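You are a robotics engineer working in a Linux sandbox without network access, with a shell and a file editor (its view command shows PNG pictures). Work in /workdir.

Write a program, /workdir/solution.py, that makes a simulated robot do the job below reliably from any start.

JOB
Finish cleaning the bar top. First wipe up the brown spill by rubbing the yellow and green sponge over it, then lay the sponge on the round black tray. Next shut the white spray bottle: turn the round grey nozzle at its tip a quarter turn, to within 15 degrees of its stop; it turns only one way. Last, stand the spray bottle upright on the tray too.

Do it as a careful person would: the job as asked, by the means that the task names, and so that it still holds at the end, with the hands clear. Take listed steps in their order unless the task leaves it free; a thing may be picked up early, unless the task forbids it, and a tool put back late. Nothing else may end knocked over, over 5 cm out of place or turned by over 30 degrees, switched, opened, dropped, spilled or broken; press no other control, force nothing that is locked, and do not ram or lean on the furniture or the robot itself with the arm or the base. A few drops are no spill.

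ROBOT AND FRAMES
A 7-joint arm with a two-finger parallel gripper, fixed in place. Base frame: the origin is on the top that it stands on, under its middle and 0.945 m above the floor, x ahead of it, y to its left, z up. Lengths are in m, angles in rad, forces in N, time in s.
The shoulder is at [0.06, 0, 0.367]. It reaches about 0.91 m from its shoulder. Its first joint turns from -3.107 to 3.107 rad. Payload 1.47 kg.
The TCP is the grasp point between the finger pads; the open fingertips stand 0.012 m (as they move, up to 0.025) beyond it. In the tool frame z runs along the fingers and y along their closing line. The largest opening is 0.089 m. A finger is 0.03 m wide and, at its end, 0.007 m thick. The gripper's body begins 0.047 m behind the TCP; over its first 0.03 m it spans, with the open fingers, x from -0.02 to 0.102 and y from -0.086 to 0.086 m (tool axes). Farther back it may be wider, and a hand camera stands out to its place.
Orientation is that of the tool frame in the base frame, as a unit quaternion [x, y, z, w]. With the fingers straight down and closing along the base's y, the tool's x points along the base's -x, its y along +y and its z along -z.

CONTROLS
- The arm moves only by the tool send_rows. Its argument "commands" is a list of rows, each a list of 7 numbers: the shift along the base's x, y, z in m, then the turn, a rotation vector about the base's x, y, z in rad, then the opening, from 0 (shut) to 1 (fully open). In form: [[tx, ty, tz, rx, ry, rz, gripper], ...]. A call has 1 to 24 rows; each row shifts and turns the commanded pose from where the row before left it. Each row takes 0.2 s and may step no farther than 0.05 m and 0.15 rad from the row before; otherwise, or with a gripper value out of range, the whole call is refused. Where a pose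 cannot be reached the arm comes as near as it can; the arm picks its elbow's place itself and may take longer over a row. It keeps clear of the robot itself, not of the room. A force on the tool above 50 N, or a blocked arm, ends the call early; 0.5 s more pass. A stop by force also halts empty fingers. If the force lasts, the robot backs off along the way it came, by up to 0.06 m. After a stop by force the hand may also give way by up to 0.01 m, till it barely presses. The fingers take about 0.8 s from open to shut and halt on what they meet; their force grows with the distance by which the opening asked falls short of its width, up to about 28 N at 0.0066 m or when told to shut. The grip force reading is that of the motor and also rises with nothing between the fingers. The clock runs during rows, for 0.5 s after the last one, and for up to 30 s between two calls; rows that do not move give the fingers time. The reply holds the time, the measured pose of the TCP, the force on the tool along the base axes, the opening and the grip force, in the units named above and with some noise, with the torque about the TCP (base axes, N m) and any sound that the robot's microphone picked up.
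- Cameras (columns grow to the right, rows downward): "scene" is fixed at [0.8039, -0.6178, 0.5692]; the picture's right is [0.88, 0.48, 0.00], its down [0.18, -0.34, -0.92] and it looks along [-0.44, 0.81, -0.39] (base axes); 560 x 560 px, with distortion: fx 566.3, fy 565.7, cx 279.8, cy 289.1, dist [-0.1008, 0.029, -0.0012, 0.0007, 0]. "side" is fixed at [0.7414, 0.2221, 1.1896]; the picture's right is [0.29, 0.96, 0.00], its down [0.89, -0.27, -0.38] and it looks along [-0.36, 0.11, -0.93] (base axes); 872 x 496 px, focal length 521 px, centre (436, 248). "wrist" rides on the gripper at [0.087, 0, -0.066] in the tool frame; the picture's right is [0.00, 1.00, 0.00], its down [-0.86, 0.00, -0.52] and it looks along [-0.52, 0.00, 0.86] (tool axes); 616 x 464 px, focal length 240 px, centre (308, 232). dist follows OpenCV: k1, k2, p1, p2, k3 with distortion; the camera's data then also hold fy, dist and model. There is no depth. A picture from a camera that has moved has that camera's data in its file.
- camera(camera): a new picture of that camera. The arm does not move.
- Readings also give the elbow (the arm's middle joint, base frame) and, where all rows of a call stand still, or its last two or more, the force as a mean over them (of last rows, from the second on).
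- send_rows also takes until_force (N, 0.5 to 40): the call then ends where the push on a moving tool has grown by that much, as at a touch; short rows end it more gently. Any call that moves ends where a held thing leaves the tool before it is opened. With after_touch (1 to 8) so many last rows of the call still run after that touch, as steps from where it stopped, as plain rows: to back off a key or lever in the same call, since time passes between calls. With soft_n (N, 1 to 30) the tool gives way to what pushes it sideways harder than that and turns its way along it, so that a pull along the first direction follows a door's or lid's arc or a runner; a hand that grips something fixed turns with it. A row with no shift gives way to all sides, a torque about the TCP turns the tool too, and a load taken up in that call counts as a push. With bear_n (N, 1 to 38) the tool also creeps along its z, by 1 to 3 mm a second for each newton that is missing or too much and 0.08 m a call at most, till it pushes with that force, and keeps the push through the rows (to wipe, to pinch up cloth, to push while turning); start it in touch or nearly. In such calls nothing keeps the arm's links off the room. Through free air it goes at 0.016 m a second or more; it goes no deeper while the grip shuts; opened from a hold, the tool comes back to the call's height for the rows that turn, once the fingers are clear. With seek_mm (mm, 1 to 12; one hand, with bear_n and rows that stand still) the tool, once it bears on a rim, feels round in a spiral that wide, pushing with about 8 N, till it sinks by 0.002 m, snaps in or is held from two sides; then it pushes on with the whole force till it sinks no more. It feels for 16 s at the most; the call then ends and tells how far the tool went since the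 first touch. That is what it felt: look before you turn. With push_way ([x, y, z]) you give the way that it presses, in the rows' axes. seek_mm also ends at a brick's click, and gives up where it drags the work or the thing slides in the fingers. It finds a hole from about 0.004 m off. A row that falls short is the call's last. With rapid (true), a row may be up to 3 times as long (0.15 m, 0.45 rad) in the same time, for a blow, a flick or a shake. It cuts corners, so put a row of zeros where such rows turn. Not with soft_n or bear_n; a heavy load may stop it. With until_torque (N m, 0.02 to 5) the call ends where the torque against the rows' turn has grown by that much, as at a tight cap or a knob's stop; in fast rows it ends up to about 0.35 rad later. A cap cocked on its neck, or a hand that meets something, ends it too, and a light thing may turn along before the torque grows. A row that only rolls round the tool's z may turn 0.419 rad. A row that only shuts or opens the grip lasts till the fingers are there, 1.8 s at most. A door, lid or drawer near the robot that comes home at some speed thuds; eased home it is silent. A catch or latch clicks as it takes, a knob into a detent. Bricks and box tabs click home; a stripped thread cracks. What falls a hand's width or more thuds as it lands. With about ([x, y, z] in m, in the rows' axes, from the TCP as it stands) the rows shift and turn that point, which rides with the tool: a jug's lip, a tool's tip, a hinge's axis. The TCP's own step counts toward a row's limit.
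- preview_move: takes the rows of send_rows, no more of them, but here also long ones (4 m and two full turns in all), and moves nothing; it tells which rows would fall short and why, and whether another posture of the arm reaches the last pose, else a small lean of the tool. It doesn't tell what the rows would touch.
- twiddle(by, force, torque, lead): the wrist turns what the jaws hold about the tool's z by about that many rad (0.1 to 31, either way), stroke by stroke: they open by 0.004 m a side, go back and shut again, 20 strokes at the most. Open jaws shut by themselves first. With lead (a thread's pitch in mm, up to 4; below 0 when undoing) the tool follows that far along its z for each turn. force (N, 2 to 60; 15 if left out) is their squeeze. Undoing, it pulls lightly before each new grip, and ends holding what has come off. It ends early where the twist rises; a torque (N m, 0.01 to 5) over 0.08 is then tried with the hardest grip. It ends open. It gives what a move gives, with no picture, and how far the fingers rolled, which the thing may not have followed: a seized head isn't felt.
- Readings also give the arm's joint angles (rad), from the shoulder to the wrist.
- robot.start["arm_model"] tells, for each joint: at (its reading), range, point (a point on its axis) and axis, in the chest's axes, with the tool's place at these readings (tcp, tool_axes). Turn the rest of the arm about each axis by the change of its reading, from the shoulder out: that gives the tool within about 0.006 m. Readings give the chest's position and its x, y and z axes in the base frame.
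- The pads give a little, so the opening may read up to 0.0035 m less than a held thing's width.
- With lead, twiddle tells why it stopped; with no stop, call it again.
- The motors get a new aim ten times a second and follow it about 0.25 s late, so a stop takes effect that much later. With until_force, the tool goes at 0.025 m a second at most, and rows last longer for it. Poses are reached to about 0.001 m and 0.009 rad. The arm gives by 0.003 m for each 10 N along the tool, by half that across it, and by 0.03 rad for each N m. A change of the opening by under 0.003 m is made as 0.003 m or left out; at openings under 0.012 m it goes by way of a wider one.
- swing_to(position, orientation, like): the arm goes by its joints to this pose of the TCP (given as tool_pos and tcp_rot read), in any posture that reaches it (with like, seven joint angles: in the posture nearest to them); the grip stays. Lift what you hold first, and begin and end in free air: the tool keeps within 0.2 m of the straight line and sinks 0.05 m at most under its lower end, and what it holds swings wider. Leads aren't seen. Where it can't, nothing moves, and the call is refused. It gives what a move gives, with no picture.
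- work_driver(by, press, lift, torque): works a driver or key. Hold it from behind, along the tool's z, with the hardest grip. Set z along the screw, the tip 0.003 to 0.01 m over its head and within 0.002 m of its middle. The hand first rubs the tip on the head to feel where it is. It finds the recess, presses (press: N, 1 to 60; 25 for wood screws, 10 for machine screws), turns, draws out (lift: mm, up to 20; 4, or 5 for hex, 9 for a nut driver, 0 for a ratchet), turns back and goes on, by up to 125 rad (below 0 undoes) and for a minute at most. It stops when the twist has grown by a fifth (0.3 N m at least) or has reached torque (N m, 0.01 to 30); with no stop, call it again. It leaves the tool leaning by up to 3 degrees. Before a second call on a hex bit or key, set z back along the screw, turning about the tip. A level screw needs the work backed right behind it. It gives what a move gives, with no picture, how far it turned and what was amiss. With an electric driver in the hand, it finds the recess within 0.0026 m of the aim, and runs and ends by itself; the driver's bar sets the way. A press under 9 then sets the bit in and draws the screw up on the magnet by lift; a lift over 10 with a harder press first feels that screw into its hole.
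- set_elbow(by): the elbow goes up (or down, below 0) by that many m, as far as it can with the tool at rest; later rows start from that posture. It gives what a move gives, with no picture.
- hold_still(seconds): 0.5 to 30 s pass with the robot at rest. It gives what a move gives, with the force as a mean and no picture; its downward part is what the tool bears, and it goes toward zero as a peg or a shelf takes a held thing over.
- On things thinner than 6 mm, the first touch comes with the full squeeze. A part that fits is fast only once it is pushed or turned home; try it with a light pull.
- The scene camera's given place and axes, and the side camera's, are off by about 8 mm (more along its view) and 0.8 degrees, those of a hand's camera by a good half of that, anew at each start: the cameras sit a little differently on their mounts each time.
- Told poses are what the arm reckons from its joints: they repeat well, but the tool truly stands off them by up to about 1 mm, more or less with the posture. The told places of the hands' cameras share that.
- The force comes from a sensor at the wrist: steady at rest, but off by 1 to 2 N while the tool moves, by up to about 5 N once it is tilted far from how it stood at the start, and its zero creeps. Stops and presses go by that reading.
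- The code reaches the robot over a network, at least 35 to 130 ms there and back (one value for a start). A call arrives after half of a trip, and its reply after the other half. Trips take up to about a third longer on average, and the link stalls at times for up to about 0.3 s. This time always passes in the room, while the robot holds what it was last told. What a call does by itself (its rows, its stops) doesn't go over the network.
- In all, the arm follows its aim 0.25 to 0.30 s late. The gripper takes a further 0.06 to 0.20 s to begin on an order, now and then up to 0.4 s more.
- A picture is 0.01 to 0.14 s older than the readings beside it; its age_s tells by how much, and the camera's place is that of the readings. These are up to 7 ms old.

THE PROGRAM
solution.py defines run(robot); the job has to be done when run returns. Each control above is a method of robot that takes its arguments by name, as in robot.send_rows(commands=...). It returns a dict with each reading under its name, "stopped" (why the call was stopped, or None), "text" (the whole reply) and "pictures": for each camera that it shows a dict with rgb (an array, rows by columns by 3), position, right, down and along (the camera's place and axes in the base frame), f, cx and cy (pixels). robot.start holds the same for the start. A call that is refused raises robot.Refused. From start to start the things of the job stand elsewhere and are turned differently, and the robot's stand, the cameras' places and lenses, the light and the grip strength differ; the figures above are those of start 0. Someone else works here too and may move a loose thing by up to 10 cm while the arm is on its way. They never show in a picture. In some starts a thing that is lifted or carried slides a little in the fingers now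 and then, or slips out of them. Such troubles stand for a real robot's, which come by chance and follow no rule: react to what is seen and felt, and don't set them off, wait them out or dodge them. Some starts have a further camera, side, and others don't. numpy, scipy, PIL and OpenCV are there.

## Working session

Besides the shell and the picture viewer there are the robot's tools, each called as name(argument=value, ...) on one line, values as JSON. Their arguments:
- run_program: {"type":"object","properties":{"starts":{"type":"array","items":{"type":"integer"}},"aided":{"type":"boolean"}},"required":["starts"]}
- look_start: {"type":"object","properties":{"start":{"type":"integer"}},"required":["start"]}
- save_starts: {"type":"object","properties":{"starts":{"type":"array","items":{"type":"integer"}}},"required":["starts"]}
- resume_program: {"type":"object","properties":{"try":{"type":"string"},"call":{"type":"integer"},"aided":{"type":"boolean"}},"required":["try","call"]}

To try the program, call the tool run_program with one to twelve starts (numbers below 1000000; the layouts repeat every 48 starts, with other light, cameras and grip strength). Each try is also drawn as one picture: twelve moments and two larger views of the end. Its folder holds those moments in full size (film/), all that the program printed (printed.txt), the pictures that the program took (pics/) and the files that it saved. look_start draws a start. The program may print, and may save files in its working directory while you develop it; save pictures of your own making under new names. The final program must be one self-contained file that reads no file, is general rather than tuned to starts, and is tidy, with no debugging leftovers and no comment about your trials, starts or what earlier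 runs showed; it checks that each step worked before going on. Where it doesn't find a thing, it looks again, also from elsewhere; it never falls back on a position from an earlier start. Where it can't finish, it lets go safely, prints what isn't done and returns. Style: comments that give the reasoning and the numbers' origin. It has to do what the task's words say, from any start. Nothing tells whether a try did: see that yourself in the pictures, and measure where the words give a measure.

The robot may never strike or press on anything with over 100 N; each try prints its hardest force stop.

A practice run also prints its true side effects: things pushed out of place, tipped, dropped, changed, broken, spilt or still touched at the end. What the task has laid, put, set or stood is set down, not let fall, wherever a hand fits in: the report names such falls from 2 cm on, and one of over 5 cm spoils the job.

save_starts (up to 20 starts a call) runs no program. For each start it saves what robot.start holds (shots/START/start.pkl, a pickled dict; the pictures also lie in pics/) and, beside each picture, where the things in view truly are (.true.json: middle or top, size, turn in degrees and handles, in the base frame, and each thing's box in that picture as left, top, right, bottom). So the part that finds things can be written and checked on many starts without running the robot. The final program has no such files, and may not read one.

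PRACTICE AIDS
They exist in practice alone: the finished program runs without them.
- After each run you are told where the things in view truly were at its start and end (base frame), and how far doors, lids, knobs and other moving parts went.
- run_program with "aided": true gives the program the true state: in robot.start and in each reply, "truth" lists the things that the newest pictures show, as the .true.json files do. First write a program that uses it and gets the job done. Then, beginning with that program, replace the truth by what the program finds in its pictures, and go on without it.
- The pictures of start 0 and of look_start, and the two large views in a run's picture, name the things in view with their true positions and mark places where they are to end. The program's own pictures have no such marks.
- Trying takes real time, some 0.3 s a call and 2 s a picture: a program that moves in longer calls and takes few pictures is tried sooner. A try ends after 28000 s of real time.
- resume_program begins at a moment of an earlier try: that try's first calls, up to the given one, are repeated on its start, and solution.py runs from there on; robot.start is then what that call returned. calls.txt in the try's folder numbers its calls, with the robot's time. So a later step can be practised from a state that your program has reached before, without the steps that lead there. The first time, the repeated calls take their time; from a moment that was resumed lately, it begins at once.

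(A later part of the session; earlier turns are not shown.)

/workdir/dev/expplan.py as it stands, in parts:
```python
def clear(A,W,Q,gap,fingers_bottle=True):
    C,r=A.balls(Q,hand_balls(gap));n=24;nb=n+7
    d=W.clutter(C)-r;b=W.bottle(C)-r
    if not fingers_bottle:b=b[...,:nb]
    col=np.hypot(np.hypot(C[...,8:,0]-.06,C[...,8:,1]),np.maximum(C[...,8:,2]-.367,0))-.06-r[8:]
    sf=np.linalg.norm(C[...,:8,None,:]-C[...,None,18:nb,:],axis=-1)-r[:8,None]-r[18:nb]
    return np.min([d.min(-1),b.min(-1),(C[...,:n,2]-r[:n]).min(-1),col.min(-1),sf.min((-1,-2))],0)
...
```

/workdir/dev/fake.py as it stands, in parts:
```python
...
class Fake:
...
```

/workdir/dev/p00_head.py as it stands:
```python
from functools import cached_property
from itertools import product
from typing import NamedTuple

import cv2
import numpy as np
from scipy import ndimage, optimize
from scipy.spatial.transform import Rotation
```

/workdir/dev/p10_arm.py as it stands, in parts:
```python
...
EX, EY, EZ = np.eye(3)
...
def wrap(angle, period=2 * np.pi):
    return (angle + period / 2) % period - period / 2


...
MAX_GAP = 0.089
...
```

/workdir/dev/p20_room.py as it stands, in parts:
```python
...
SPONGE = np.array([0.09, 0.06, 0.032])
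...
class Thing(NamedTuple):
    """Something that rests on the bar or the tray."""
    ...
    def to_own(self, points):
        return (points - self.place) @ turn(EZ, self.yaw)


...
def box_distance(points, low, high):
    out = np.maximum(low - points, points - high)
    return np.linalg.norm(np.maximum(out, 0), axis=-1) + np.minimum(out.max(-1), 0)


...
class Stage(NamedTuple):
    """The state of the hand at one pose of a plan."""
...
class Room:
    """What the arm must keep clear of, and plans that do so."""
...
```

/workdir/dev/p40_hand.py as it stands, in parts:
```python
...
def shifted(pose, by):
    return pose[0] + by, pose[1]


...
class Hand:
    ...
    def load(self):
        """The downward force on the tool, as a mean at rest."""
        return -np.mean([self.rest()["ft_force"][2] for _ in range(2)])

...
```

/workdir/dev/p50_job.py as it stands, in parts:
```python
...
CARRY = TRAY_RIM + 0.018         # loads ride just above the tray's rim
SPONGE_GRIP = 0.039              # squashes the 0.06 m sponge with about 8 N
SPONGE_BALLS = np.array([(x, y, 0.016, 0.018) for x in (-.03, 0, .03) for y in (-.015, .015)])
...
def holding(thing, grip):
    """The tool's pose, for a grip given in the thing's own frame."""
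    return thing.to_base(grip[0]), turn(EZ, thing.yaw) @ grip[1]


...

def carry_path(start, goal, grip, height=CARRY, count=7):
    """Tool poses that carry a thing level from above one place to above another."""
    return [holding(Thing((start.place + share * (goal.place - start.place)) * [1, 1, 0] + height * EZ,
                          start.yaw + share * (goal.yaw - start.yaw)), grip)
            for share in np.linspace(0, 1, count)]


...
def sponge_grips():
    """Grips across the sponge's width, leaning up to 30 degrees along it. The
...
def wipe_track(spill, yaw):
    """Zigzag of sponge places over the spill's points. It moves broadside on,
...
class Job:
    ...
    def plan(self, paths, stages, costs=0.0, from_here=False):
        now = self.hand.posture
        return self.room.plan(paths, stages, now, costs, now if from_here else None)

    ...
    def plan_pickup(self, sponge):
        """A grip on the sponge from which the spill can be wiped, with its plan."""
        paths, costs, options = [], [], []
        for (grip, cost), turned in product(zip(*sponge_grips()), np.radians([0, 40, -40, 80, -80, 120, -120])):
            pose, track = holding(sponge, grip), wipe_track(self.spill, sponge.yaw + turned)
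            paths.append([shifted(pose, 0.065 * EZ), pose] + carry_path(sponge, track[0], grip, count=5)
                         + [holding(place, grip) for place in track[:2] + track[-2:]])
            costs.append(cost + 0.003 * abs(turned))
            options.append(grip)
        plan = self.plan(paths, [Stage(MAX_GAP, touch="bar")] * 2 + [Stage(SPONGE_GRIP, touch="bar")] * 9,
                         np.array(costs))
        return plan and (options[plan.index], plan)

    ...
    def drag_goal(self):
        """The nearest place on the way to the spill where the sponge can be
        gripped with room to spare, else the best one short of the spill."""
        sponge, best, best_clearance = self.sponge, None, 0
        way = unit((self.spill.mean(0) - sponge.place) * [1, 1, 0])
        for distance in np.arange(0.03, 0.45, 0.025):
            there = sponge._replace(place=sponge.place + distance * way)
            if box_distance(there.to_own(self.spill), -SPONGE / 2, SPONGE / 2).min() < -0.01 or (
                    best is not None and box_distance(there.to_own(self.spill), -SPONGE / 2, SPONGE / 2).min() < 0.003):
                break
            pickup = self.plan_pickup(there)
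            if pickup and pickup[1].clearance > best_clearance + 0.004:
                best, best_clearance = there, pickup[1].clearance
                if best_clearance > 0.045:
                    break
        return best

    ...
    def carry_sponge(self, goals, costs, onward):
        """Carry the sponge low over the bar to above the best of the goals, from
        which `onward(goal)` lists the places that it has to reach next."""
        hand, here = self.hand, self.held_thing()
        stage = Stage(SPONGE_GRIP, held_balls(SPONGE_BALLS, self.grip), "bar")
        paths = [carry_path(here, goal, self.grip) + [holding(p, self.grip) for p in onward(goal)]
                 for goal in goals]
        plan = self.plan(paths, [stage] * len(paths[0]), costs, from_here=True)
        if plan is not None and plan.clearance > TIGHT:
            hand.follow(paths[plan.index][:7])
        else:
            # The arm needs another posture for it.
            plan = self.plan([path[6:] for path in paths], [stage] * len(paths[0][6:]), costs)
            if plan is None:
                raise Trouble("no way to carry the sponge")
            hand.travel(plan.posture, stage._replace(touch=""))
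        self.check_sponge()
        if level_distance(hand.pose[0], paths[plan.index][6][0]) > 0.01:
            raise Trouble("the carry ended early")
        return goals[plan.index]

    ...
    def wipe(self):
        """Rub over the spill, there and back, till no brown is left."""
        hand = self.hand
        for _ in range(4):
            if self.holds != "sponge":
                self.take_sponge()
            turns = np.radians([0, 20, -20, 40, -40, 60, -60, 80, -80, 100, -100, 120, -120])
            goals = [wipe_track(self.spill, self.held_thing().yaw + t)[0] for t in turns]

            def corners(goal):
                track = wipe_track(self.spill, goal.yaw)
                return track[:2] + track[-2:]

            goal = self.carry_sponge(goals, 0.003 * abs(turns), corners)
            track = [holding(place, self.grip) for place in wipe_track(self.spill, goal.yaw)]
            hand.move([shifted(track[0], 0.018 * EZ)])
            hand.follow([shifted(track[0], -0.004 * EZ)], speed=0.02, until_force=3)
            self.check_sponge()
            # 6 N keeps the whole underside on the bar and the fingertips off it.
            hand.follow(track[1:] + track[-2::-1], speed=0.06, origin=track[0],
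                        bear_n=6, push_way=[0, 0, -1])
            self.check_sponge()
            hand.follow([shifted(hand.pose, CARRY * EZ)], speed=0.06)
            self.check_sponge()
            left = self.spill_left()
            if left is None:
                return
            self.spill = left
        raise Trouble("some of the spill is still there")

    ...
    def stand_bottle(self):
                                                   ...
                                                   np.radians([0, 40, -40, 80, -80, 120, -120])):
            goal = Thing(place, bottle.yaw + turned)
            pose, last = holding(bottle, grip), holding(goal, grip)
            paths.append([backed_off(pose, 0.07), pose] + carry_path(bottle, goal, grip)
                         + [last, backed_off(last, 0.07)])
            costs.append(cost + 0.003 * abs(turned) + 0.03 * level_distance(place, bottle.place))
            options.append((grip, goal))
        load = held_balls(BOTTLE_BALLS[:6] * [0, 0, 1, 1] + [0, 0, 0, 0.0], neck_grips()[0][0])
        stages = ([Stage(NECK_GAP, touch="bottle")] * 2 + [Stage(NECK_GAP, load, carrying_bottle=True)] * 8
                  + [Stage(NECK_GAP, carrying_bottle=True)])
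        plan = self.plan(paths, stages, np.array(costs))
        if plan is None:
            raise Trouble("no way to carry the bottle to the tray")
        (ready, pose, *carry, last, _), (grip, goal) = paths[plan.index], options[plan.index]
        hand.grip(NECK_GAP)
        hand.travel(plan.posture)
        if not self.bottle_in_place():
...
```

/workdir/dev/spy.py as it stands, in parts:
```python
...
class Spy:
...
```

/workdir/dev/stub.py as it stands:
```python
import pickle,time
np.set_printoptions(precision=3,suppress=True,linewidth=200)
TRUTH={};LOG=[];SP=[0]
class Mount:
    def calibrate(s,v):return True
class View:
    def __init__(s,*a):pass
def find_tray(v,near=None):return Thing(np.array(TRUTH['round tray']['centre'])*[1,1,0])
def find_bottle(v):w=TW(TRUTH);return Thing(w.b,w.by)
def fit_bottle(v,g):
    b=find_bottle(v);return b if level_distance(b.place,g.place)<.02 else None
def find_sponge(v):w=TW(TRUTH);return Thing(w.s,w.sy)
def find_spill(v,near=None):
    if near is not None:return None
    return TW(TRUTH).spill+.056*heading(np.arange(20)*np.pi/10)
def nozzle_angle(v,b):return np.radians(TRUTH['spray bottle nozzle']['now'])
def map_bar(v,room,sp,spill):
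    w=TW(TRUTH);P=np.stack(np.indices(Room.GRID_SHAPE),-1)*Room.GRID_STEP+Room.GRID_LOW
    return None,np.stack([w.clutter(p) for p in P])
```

View /workdir/start0/pics/000_scene.png

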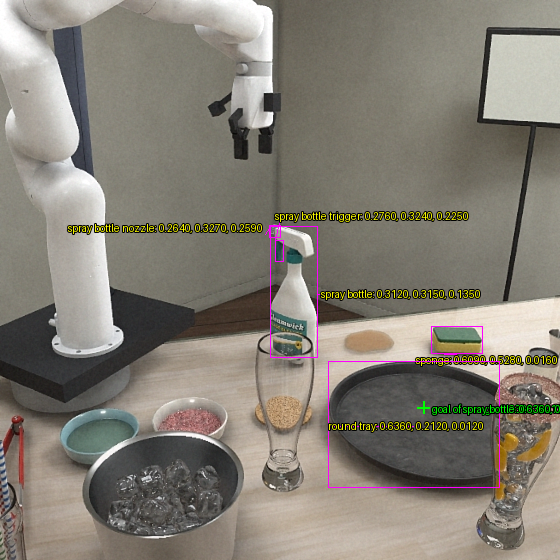

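View /workdir/start0/pics/000_side.png

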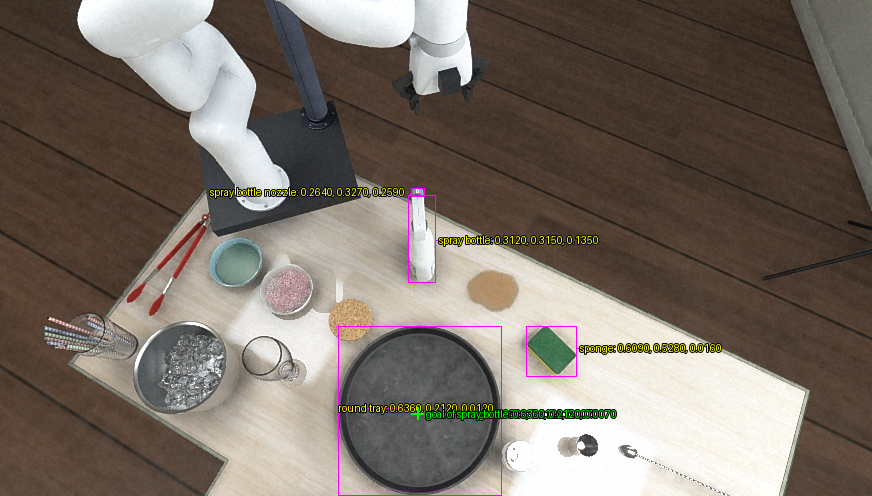

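```bash
cd /workdir/dev; export OMP_NUM_THREADS=1; cat > t6.py <<'E'
import sys,io,contextlib,traceback
exec(''.join(open(f).read() for f in 'p00_head.py p10_arm.py p20_room.py truthworld.py stub.py p40_hand.py p50_job.py spy.py fake.py'.split()))
Room.plan=_plan
TIGHT=0.0
for n in eval(sys.argv[1]):
    TRUTH.clear();F=Fake(n);J=Job(Spy(F));r=J.room
    r.tray,r.bottle,J.sponge,J.spill=find_tray(0),find_bottle(0),find_sponge(0),find_spill(0)
    r.clutter=map_bar(0,r,0,0)[1]
    G,_=sponge_grips();out=[]
    for gi in (0,2,4,6,8):
        g=G[gi];paths=[]
        for y in np.radians(np.arange(0,360,20)):
            tr=wipe_track(J.spill,y);paths.append([holding(p,g) for p in tr[:2]+tr[-2:]])
        p=J.plan(paths,[Stage(SPONGE_GRIP,touch='bar')]*4)
        pk=J.plan([[shifted(holding(J.sponge,gg),.065*EZ),holding(J.sponge,gg)] for gg in (G[gi],G[gi+1])],[Stage(MAX_GAP,touch='bar')]*2)
        out.append('%s/%s'%('%.3f'%p.clearance if p else '  -  ','%.3f'%pk.clearance if pk else '  -  '))
    d=J.sponge.place-r.arm.shoulder
    print(n,' '.join(out),'sp dist %.2f'%np.linalg.norm(d),'radial %.0f'%np.degrees(wrap(J.sponge.yaw-np.arctan2(d[1],d[0]),np.pi)),'spill %.2f'%np.linalg.norm(J.spill.mean(0)-r.arm.shoulder),flush=True)
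E
python3 t6.py 'range(48)'; python3 -c "
from common import *
print(load(0)[0]['arm_model']['range'])"
```

```text
0 0.002/  -   0.051/  -   0.024/0.054 0.000/  -   0.031/0.055 sp dist 0.85 radial -18 spill 0.69
1 0.055/  -   0.055/  -   0.055/  -   0.030/  -   0.055/  -   sp dist 0.85 radial 79 spill 0.69
2 0.055/  -   0.055/  -   0.055/  -   0.055/  -   0.055/  -   sp dist 0.90 radial 67 spill 0.69
3 0.055/  -   0.055/  -   0.038/0.055 0.055/  -   0.055/0.055 sp dist 0.83 radial -19 spill 0.59
4 0.055/0.055 0.055/0.055 0.055/0.055 0.055/0.033 0.055/0.055 sp dist 0.45 radial -54 spill 0.65
5 0.055/0.055 0.055/0.053 0.055/0.055 0.055/0.049 0.055/0.055 sp dist 0.43 radial -89 spill 0.64
6 0.055/  -   0.055/  -   0.055/  -   0.055/  -   0.055/  -   sp dist 0.92 radial -47 spill 0.69
7 0.055/  -   0.055/  -   0.055/  -   0.055/  -   0.055/  -   sp dist 0.41 radial -58 spill 0.65
8 0.055/  -   0.055/  -   0.055/  -   0.055/  -   0.055/  -   sp dist 0.93 radial 54 spill 0.69
9 0.055/  -   0.055/  -   0.055/  -   0.055/  -   0.055/  -   sp dist 0.39 radial -50 spill 0.57
10 0.055/  -   0.055/  -   0.045/  -   0.055/  -   0.054/  -   sp dist 0.86 radial -79 spill 0.61
11 0.055/  -   0.055/0.041 0.055/  -   0.055/0.055 0.055/  -   sp dist 0.82 radial 66 spill 0.65
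12 0.055/  -   0.055/0.055 0.055/  -   0.055/0.055 0.055/  -   sp dist 0.81 radial 45 spill 0.69
13 0.044/  -   0.055/  -   0.055/  -   0.015/  -   0.055/  -   sp dist 0.89 radial -78 spill 0.69
14 0.055/  -   0.055/  -   0.055/0.055 0.055/  -   0.055/0.055 sp dist 0.81 radial -33 spill 0.69
15 0.055/0.055 0.055/0.055 0.055/0.055 0.055/0.055 0.055/0.055 sp dist 0.52 radial -69 spill 0.64
16 0.050/  -   0.055/0.055 0.055/  -   0.030/0.055 0.055/  -   sp dist 0.82 radial 14 spill 0.69
17 0.055/0.055 0.055/0.055 0.053/  -   0.055/0.055 0.055/  -   sp dist 0.77 radial 50 spill 0.65
18 0.055/  -   0.055/  -   0.055/0.055 0.055/  -   0.055/0.055 sp dist 0.83 radial -41 spill 0.65
19 0.028/  -   0.055/  -   0.055/  -   0.000/  -   0.055/  -   sp dist 0.92 radial 80 spill 0.69
20 0.055/  -   0.055/0.055 0.055/  -   0.045/0.055 0.055/  -   sp dist 0.81 radial 32 spill 0.69
21 0.002/  -   0.042/  -   0.029/  -   0.055/  -   0.053/0.052 sp dist 0.88 radial -21 spill 0.65
22   -  /  -   0.039/  -   0.035/  -     -  /0.055 0.010/  -   sp dist 0.87 radial 6 spill 0.69
23 0.055/0.055 0.055/0.055 0.055/0.055 0.055/0.044 0.055/0.055 sp dist 0.47 radial 9 spill 0.57
24 0.055/  -   0.055/  -   0.055/  -   0.043/  -   0.055/  -   sp dist 0.90 radial 83 spill 0.69
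25 0.055/  -   0.055/  -   0.055/  -   0.055/  -   0.055/  -   sp dist 0.84 radial -82 spill 0.65
26 0.036/  -   0.055/  -   0.055/  -   0.003/  -   0.054/  -   sp dist 0.89 radial -50 spill 0.69
27 0.055/  -   0.055/  -   0.055/0.055 0.055/  -   0.055/0.051 sp dist 0.81 radial -70 spill 0.61
28 0.055/  -   0.055/0.055 0.055/  -   0.055/0.055 0.055/  -   sp dist 0.82 radial 58 spill 0.69
29 0.055/  -   0.055/0.055 0.055/  -   0.055/0.055 0.055/  -   sp dist 0.81 radial 20 spill 0.65
30 0.055/0.055 0.055/0.055 0.055/0.055 0.055/0.027 0.055/0.055 sp dist 0.44 radial -31 spill 0.50
31 0.053/  -   0.055/  -   0.055/  -   0.032/  -   0.055/  -   sp dist 0.86 radial -70 spill 0.69
32 0.055/0.055 0.055/0.055 0.055/0.055 0.055/0.055 0.055/0.055 sp dist 0.47 radial -57 spill 0.57
33 0.055/0.055 0.055/0.055 0.055/  -   0.055/0.055 0.055/  -   sp dist 0.78 radial 10 spill 0.65
34 0.027/0.055 0.055/  -   0.055/0.055 0.055/  -   0.055/0.055 sp dist 0.78 radial -0 spill 0.65
35 0.023/  -   0.055/  -   0.049/  -   0.034/  -   0.055/  -   sp dist 0.91 radial 7 spill 0.67
36 0.036/0.055 0.055/0.055 0.055/0.055 0.055/0.055 0.055/0.055 sp dist 0.77 radial 81 spill 0.65
37 0.055/  -   0.055/  -   0.055/  -   0.032/  -   0.055/  -   sp dist 0.81 radial 86 spill 0.69
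38 0.011/  -   0.054/  -   0.030/  -     -  /  -   0.034/  -   sp dist 0.87 radial -87 spill 0.69
39 0.055/  -   0.055/  -   0.055/  -   0.055/  -   0.055/0.038 sp dist 0.84 radial -63 spill 0.69
40 0.015/  -   0.055/  -   0.048/  -   0.009/  -   0.051/  -   sp dist 0.86 radial 54 spill 0.69
41 0.055/  -   0.055/  -   0.043/  -   0.055/  -   0.054/  -   sp dist 0.90 radial -34 spill 0.61
42 0.050/  -   0.055/  -   0.055/  -   0.032/  -   0.055/  -   sp dist 0.92 radial 65 spill 0.69
43 0.055/  -   0.055/  -   0.055/  -   0.055/  -   0.055/  -   sp dist 0.88 radial 55 spill 0.69
44 0.055/  -   0.055/  -   0.055/  -   0.055/  -   0.055/  -   sp dist 0.90 radial 76 spill 0.69
45 0.005/0.051 0.053/0.055 0.046/  -   0.002/0.055 0.044/  -   sp dist 0.81 radial 40 spill 0.69
46 0.055/  -   0.055/  -   0.055/  -   0.055/  -   0.055/  -   sp dist 0.82 radial -85 spill 0.69
47 0.026/  -   0.055/  -   0.044/  -   0.021/0.055 0.046/  -   sp dist 0.87 radial 42 spill 0.69
[[-3.05433, 3.05433], [-2.02458, 2.05949], [-3.05433, 3.05433], [-0.05236, 3.15905], [-3.05433, 3.05433], [-1.65806, 3.10669], [-3.05433, 3.05433]]
```

```bash
cd /workdir/dev; export OMP_NUM_THREADS=1; python3 - <<'E'
s=open('p50_job.py').read()
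s=s.replace('''def carry_path(start, goal, grip, height=CARRY, count=7):
    """Tool poses that carry a thing level from above one place to above another."""
    return [holding(Thing((start.place + share * (goal.place - start.place)) * [1, 1, 0] + height * EZ,
                          start.yaw + share * (goal.yaw - start.yaw)), grip)
            for share in np.linspace(0, 1, count)]
''','''def carry_path(start, goal, grip):
    """Tool poses that carry a thing level from above one place to above another."""
    return [holding(Thing((start.place + share * (goal.place - start.place)) * [1, 1, 0] + CARRY * EZ,
                          start.yaw + share * (goal.yaw - start.yaw)), grip)
            for share in np.linspace(0, 1, CARRY_POSES)]
''')
s=s.replace('''SPONGE_GRIP = 0.039 ''','''CARRY_POSES = 9
SPONGE_TURNS = np.radians(np.arange(-200, 201, 25))   # on the way to the spill
SPONGE_GRIP = 0.039 ''')
s=s.replace('''        for (grip, cost), turned in product(zip(*sponge_grips()), np.radians([0, 40, -40, 80, -80, 120, -120])):
            pose, track = holding(sponge, grip), wipe_track(self.spill, sponge.yaw + turned)
            paths.append([shifted(pose, 0.065 * EZ), pose] + carry_path(sponge, track[0], grip, count=5)
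''','''        for (grip, cost), turned in product(zip(*sponge_grips()), SPONGE_TURNS):
            pose, track = holding(sponge, grip), wipe_track(self.spill, sponge.yaw + turned)
            paths.append([shifted(pose, 0.065 * EZ), pose] + carry_path(sponge, track[0], grip)
''')
s=s.replace('''[Stage(SPONGE_GRIP, touch="bar")] * 9,
                         np.array(costs))''','''[Stage(SPONGE_GRIP, touch="bar")] * (CARRY_POSES + 4),
                         np.array(costs))''')
s=s.replace("paths[plan.index][:7]","paths[plan.index][:CARRY_POSES]").replace("[path[6:] for path in paths], [stage] * len(paths[0][6:])","[path[CARRY_POSES - 1:] for path in paths], [stage] * len(paths[0][CARRY_POSES - 1:])").replace("paths[plan.index][6][0]","paths[plan.index][CARRY_POSES - 1][0]")
s=s.replace('''            turns = np.radians([0, 20, -20, 40, -40, 60, -60, 80, -80, 100, -100, 120, -120])
''','''            turns = SPONGE_TURNS
''')
s=s.replace("carrying_bottle=True)] * 8","carrying_bottle=True)] * (CARRY_POSES + 1)")
s=s.replace('''            if box_distance(there.to_own(self.spill), -SPONGE / 2, SPONGE / 2).min() < -0.01 or (
                    best is not None and box_distance(there.to_own(self.spill), -SPONGE / 2, SPONGE / 2).min() < 0.003):
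                break''','''            apart = box_distance(there.to_own(self.spill), -SPONGE / 2, SPONGE / 2).min()
            if apart < (-0.01 if best is None else 0.003):
                break''')
open('p50_job.py','w').write(s)
E
(python3 t5.py 'range(0,24)' > /tmp/a.txt & python3 t5.py 'range(24,48)' > /tmp/b.txt; wait); cat /tmp/a.txt /tmp/b.txt | cut -c1-230
```

```text
0 9s sim 170 swings 38 noz 0 plan_.024 plan_.047 plan_.047 press.055 plan_.047 carry.047 carry.036 turn_.055 stand.038 []
1 9s sim 153 swings 32 noz 0 plan_.051 press.055 plan_.055 carry.055 carry.036 turn_.055 stand.041 []
2 9s sim 153 swings 32 noz -0 plan_.055 press.047 plan_.055 carry.055 carry.036 turn_.055 stand.041 []
3 8s sim 154 swings 33 noz -0 plan_.055 carry.055 carry.036 turn_.055 stand.039 []
4 8s sim 161 swings 39 noz 0 plan_.055 carry.055 carry.036 turn_.055 stand.041 []
5 10s sim 160 swings 34 noz -0 plan_.053 carry.055 carry.036 turn_.055 turn_.055 stand.039 []
6 11s sim 169 swings 37 noz 0 plan_.05 press.031 plan_.05 press.045 plan_.054 carry.054 carry.036 turn_.055 stand.039 []
7 15s sim 162 swings 35 noz 0 plan_.04 plan_.055 press.035 plan_.055 carry.055 carry.036 turn_.055 stand.041 []
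8 11s sim 183 swings 46 noz 0 plan_.055 press.029 plan_.055 press.022 plan_.055 carry.055 carry.036 turn_.055 stand.04 []
9 16s sim 162 swings 31 noz -0 plan_.035 plan_.055 press.027 plan_.055 carry.055 carry.036 turn_.055 turn_.055 stand.043 []
10 10s sim 160 swings 36 noz 0 plan_.055 press.055 plan_.055 carry.055 carry.036 turn_.055 stand.042 []
11 7s sim 148 swings 35 noz 0 plan_.055 carry.051 carry.036 turn_.055 stand.038 []
12 7s sim 144 swings 32 noz -0 plan_.055 carry.055 carry.036 turn_.055 stand.038 []
13 7s sim 161 swings 34 noz 0 plan_.055 press.055 plan_.055 carry.055 carry.036 turn_.055 stand.025 []
14 7s sim 139 swings 28 noz -0 plan_.055 carry.055 carry.036 turn_.055 stand.039 []
15 9s sim 145 swings 31 noz 0 plan_.055 carry.054 carry.036 turn_.055 stand.041 []
16 5s sim 150 swings 33 noz 0 plan_.055 carry.054 carry.036 turn_.055 stand.023 []
17 6s sim 140 swings 27 noz -0 plan_.055 carry.048 carry.036 turn_.055 stand.032 []
18 8s sim 146 swings 35 noz 0 plan_.055 carry.055 carry.019 carry.052 turn_.055 stand.038 []
19 8s sim 176 swings 41 noz 0 plan_.055 press.032 plan_.05 press.047 plan_.055 carry.055 carry.036 turn_.055 stand.032 []
20 6s sim 147 swings 34 noz 0 plan_.055 carry.055 carry.036 turn_.055 stand.042 []
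21 5s sim 142 swings 29 noz -0 plan_.042 carry.037 carry.034 turn_.055 stand.041 []
22 7s sim 163 swings 35 noz 0 plan_.046 press.054 plan_.047 carry.047 carry.036 turn_.055 stand.041 []
23 9s sim 156 swings 37 noz 0 plan_.055 carry.055 carry.036 turn_.055 stand.041 []
24 8s sim 163 swings 36 noz -0 plan_.055 press.055 plan_.055 carry.055 carry.036 turn_.055 stand.042 []
25 9s sim 151 swings 30 noz 0 plan_.055 press.055 plan_.055 carry.055 carry.036 turn_.055 stand.039 []
26 8s sim 172 swings 39 noz -0 plan_.053 press.051 plan_.053 carry.053 carry.036 turn_.055 stand.042 []
27 8s sim 149 swings 33 noz 0 plan_.055 carry.055 carry.036 turn_.055 stand.034 []
28 8s sim 145 swings 33 noz -0 plan_.055 carry.055 carry.036 turn_.055 stand.039 []
29 8s sim 141 swings 30 noz 0 plan_.055 carry.055 carry.036 turn_.055 stand.041 []
30 9s sim 157 swings 33 noz -0 plan_.055 carry.055 carry.036 turn_.055 turn_.055 stand.042 []
31 7s sim 161 swings 33 noz 0 plan_.055 press.055 plan_.055 carry.055 carry.036 turn_.055 stand.025 []
32 11s sim 157 swings 33 noz -0 plan_.055 carry.055 carry.036 turn_.055 turn_.055 stand.042 []
33 9s sim 138 swings 29 noz -0 plan_.055 carry.055 carry.036 turn_.055 stand.041 []
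34 8s sim 158 swings 36 noz 0 plan_.055 carry.055 carry.036 turn_.055 stand.038 []
35 6s sim 155 swings 34 noz 0 plan_.048 press.025 plan_.047 carry.047 carry.036 turn_.055 stand.041 []
36 9s sim 148 swings 33 noz -0 plan_.055 carry.055 carry.036 turn_.055 stand.042 []
37 8s sim 155 swings 33 noz 0 plan_.055 press.055 plan_.055 carry.055 carry.036 turn_.055 stand.041 []
38 8s sim 160 swings 34 noz 0 plan_.055 press.042 plan_.055 carry.055 carry.036 turn_.055 stand.042 []
39 7s sim 152 swings 35 noz 0 plan_.037 carry.041 carry.036 turn_.055 stand.04 []
40 6s sim 156 swings 31 noz 0 plan_.055 press.055 plan_.055 carry.055 carry.036 turn_.055 stand.041 []
41 8s sim 173 swings 41 noz 0 plan_.027 plan_.055 press.055 plan_.055 carry.053 carry.036 turn_.055 stand.038 []
42 7s sim 157 swings 34 noz 0 plan_.055 press.055 plan_.055 carry.055 carry.036 turn_.055 stand.041 []
43 8s sim 153 swings 31 noz 0 plan_.055 press.055 plan_.055 carry.055 carry.036 turn_.055 stand.039 []
44 9s sim 158 swings 33 noz 0 plan_.055 press.035 plan_.055 carry.055 carry.036 turn_.055 stand.038 []
45 5s sim 153 swings 33 noz -0 plan_.053 carry.053 carry.036 turn_.055 stand.041 []
46 9s sim 150 swings 31 noz 0 plan_.055 press.055 plan_.055 carry.055 carry.036 turn_.055 stand.041 []
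47 6s sim 151 swings 36 noz 0 plan_.044 carry.044 carry.036 turn_.055 stand.042 []
```

```bash
cd /workdir/dev; cat > aided.sh <<'E'
cd /workdir/dev; cat p00_head.py p10_arm.py p20_room.py truthworld.py stub.py p40_hand.py p50_job.py spy.py > ../solution.py
E
sh aided.sh
```

```text
(no output)
```

run_program(starts=[0,1,2,3], aided=true)

```text
start 0: the program ran to its end; ended at 189 s after 123 calls; force stops 0; side effects: none; picture: runs/008_start0/film.png
truly, at the start (base frame, m): sponge middle [0.609, 0.528, 0.016]; round tray middle [0.636, 0.212, 0.012], turned -135.0 degrees; spray bottle nozzle middle [0.264, 0.327, 0.259], turned to 90.0 degrees (shut 0.0, open 90.0); spray bottle middle [0.312, 0.315, 0.135], turned -13.0 degrees; spray bottle trigger middle [0.276, 0.324, 0.225], turned to -0.0 degrees (shut 0.0, open 20.0)
truly, at the end (base frame, m): sponge middle [0.708, 0.189, 0.02]; round tray middle [0.636, 0.212, 0.012], turned -135.0 degrees; spray bottle nozzle middle [0.513, 0.192, 0.263], turned to 0.0 degrees (shut 0.0, open 90.0); spray bottle middle [0.562, 0.188, 0.139], turned -5.0 degrees; spray bottle trigger middle [0.525, 0.191, 0.229], turned to -0.0 degrees (shut 0.0, open 20.0); coaster middle [0.403, 0.113, 0.003], turned -127.0 degrees; scored flap middle [0.786, 0.363, 0.095], turned to 0.0 degrees (shut 0.0, open 80.0); ring pull middle [0.795, 0.383, 0.097], turned to -0.0 degrees (shut 0.0, open 85.0); lemon-lime soda can middle [0.792, 0.375, 0.05], turned -115.0 degrees; plain tall glass middle [0.484, -0.039, 0.113], turned -135.0 degrees; ice cube middle [0.796, 0.02, 0.194], turned -137.0 degrees; ice cube middle [0.786, -0.01, 0.221], turned -128.0 degrees; sugar-rimmed glass middle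 [0.79, 0.004, 0.113], turned -135.0 degrees; spirit measure middle [0.813, 0.509, 0.044], turned -135.0 degrees; sugar dish middle [0.293, -0.011, 0.014], turned -135.0 degrees
truly, parts that move: spray bottle nozzle turns from 0 (shut) to 90 (open) degrees: 90 at the start, -0 to 90 on the way, 0 at the end; spray bottle trigger turns from 0 (shut) to 20 (open) degrees: -0 at the start, -0 to -0 on the way, -0 at the end; ring pull turns from 0 (shut) to 85 (open) degrees: -0 at the start, -0 to -0 on the way, -0 at the end; scored flap turns from 0 (shut) to 80 (open) degrees: 0 at the start, 0 to 0 on the way, 0 at the end
.................................................................................................................................................................................................................................................................................................................................................................................................................................................................................................................................................................................................................................................................................................................................................................................................................................................................................................................................................................................................................................................................................................................................................................................................................................................................................................................................................................................................................................................................................................................................................................................................................................................................................................................................................................................................................................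..................................................................................................................................................................................................................................................................................................................................................................................................................................................................................................................................................................................................................................................................................................................................................................

start 1: the program ran to its end; ended at 182 s after 130 calls; force stops 0; side effects: none; picture: runs/008_start1/film.png
truly, at the start (base frame, m): sponge middle [0.503, 0.632, 0.016]; round tray middle [0.636, 0.212, 0.012], turned -135.0 degrees; spray bottle nozzle middle [0.228, 0.227, 0.259], turned to 90.0 degrees (shut 0.0, open 90.0); spray bottle middle [0.274, 0.245, 0.135], turned 21.0 degrees; spray bottle trigger middle [0.24, 0.232, 0.225], turned to -0.0 degrees (shut 0.0, open 20.0)
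truly, at the end (base frame, m): sponge middle [0.711, 0.203, 0.02]; round tray middle [0.636, 0.212, 0.012], turned -135.0 degrees; spray bottle nozzle middle [0.55, 0.215, 0.263], turned to 0.0 degrees (shut 0.0, open 90.0); spray bottle middle [0.573, 0.172, 0.139], turned -62.0 degrees; spray bottle trigger middle [0.556, 0.204, 0.229], turned to -0.0 degrees (shut 0.0, open 20.0); plain tall glass middle [0.484, -0.039, 0.113], turned -135.0 degrees; coaster middle [0.403, 0.113, 0.003], turned -127.0 degrees; ice cube middle [0.773, 0.001, 0.194], turned -141.0 degrees; ice cube middle [0.796, 0.02, 0.194], turned -137.0 degrees; ice cube middle [0.786, -0.01, 0.221], turned -128.0 degrees; sugar dish middle [0.293, -0.011, 0.014], turned -135.0 degrees; ice cube middle [0.44, -0.166, 0.07], turned -102.0 degrees; sugar-rimmed glass middle [0.79, 0.004, 0.113], turned -135.0 degrees; ice cube middle [0.399, -0.172, 0.07], turned -127.0 degrees; ice cube middle [0.416, -0.168, 0.047], turned -166.0 degrees; ice cube middle [0.464, -0.194, 0.067], turned -141.0 degrees
truly, parts that move: spray bottle nozzle turns from 0 (shut) to 90 (open) degrees: 90 at the start, -0 to 90 on the way, 0 at the end; spray bottle trigger turns from 0 (shut) to 20 (open) degrees: -0 at the start, -0 to -0 on the way, -0 at the end; ring pull turns from 0 (shut) to 85 (open) degrees: -0 at the start, -0 to -0 on the way, -0 at the end; scored flap turns from 0 (shut) to 80 (open) degrees: 0 at the start, 0 to 0 on the way, 0 at the end; top bar drawer unit drawer slides from 0 (shut) to 475 (open) mm: 0 at the start, 0 to 0 on the way, 0 at the end
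................................................................................................................................................................................................................................................................................................................................................................................................................................................................................................................................................................................................................................................................................................................................................................................................................................................................................................................................................................................................................................................................................................................................................................................................................................................................................................................................................................................................................................................................................................................................................................................................................................................................................................................................................................................................................................................................................................................................................................................................................................................................................................................................................................................................................................................................................................................................................................................................................................................................................................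...................................................................................................

start 2: the program ran to its end; ended at 185 s after 131 calls; force stops 0; side effects: none; picture: runs/008_start2/film.png
truly, at the start (base frame, m): sponge middle [0.587, 0.629, 0.016]; round tray middle [0.636, 0.212, 0.012], turned -135.0 degrees; spray bottle nozzle middle [0.155, 0.185, 0.259], turned to 90.0 degrees (shut 0.0, open 90.0); spray bottle middle [0.204, 0.181, 0.135], turned -4.0 degrees; spray bottle trigger middle [0.167, 0.184, 0.225], turned to -0.0 degrees (shut 0.0, open 20.0); plain tall glass middle [0.484, -0.039, 0.113], turned -135.0 degrees; ice cube middle [0.44, -0.166, 0.07], turned -102.0 degrees; ice cube middle [0.399, -0.172, 0.07], turned -127.0 degrees; ice cube middle [0.382, -0.204, 0.073], turned -136.0 degrees; ice cube middle [0.786, -0.01, 0.221], turned -128.0 degrees
truly, at the end (base frame, m): sponge middle [0.711, 0.216, 0.02]; round tray middle [0.636, 0.212, 0.012], turned -135.0 degrees; spray bottle nozzle middle [0.576, 0.264, 0.263], turned to 0.0 degrees (shut 0.0, open 90.0); spray bottle middle [0.581, 0.215, 0.139], turned -85.0 degrees; spray bottle trigger middle [0.577, 0.251, 0.229], turned to -0.0 degrees (shut 0.0, open 20.0); plain tall glass middle [0.484, -0.039, 0.113], turned -135.0 degrees; coaster middle [0.403, 0.113, 0.003], turned -127.0 degrees; ice cube middle [0.786, -0.01, 0.221], turned -128.0 degrees; sugar-rimmed glass middle [0.79, 0.004, 0.113], turned -135.0 degrees; sugar dish middle [0.293, -0.011, 0.014], turned -135.0 degrees; scored flap middle [0.786, 0.363, 0.095], turned to 0.0 degrees (shut 0.0, open 80.0); ice cube middle [0.44, -0.166, 0.07], turned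 -102.0 degrees; ring pull middle [0.795, 0.383, 0.097], turned to -0.0 degrees (shut 0.0, open 85.0); ice cube middle [0.399, -0.172, 0.07], turned -127.0 degrees; lemon-lime soda can middle [0.792, 0.375, 0.05], turned -115.0 degrees; ice cube middle [0.464, -0.194, 0.067], turned -141.0 degrees
truly, parts that move: spray bottle nozzle turns from 0 (shut) to 90 (open) degrees: 90 at the start, 0 to 90 on the way, 0 at the end; spray bottle trigger turns from 0 (shut) to 20 (open) degrees: -0 at the start, -0 to -0 on the way, -0 at the end; ring pull turns from 0 (shut) to 85 (open) degrees: -0 at the start, -0 to -0 on the way, -0 at the end; scored flap turns from 0 (shut) to 80 (open) degrees: 0 at the start, 0 to 0 on the way, 0 at the end; top bar drawer unit drawer slides from 0 (shut) to 475 (open) mm: 0 at the start, 0 to 0 on the way, 0 at the end
......................................................................................................................................................................................................................................................................................................................................................................................................................................................................................................................................................................................................................................................................................................................................................................................................................................................................................................................................................................................................................................................................................................................................................................................................................................................................................................................................................................................................................................................................................................................................................................................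.............................................................................................................................................................................................................................................................................................................................................................................................................................................................................................................................................................................................................................................................................................................................................................................................................................................................................................................................................................................................................

start 3: the program ran to its end; ended at 199 s after 125 calls; force stops 0; side effects: none; picture: runs/008_start3/film.png
truly, at the start (base frame, m): sponge middle [0.807, 0.02, 0.016]; round tray middle [0.5, -0.3, 0.012], turned 180.0 degrees; spray bottle nozzle middle [0.317, 0.109, 0.259], turned to 90.0 degrees (shut 0.0, open 90.0); spray bottle middle [0.346, 0.069, 0.135], turned -54.0 degrees; spray bottle trigger middle [0.324, 0.099, 0.225], turned to -0.0 degrees (shut 0.0, open 20.0); coaster middle [0.265, -0.205, 0.003], turned -172.0 degrees
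truly, at the end (base frame, m): sponge middle [0.53, -0.368, 0.02]; round tray middle [0.5, -0.3, 0.012], turned 180.0 degrees; spray bottle nozzle middle [0.49, -0.187, 0.263], turned to 0.0 degrees (shut 0.0, open 90.0); spray bottle middle [0.521, -0.225, 0.139], turned -51.0 degrees; spray bottle trigger middle [0.498, -0.196, 0.229], turned to -0.0 degrees (shut 0.0, open 20.0); scored flap middle [0.712, -0.3, 0.095], turned to 0.0 degrees (shut 0.0, open 80.0); ring pull middle [0.733, -0.292, 0.097], turned to -0.0 degrees (shut 0.0, open 85.0); lemon-lime soda can middle [0.725, -0.295, 0.05], turned -160.0 degrees; spirit measure middle [0.835, -0.215, 0.044], turned 180.0 degrees; twist-off cap middle [0.805, -0.385, 0.226], turned -150.0 degrees; coaster middle [0.265, -0.205, 0.003], turned -172.0 degrees; peach bellini bottle middle [0.805, -0.385, 0.113], turned -150.0 degrees; ice cube middle [0.476, -0.549, 0.194], turned 178.0 degrees; ice cube middle [0.447, -0.546, 0.194], turned 174.0 degrees; plain tall glass middle [0.215, -0.37, 0.113], turned 180.0 degrees; ice cube middle [0.448, -0.563, 0.221], turned -173.0 degrees
truly, parts that move: spray bottle nozzle turns from 0 (shut) to 90 (open) degrees: 90 at the start, -0 to 90 on the way, 0 at the end; spray bottle trigger turns from 0 (shut) to 20 (open) degrees: -0 at the start, -0 to -0 on the way, -0 at the end; scored flap turns from 0 (shut) to 80 (open) degrees: 0 at the start, 0 to 0 on the way, 0 at the end; ring pull turns from 0 (shut) to 85 (open) degrees: -0 at the start, -0 to -0 on the way, -0 at the end; top bar drawer unit drawer slides from 0 (shut) to 475 (open) mm: 0 at the start, 0 to 0 on the way, 0 at the end; second bar drawer unit drawer slides from 0 (shut) to 475 (open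) mm: 0 at the start, 0 to 0 on the way, 0 at the end
..........................................................................................................................................................................................................................................................................................................................................................................................................................................................................................................................................................................................................................................................................................................................................................................................................................................................................................................................................................................................................................................................................................................................................................................................................................................................................................................................................................................................................................................................................................................................................................................................................................................................................................................................................................................................................................................................................................................................................................................................................................................................................................................................................................................................................................................................................................................................................................................................................................................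.........................................................................................................................................................
```

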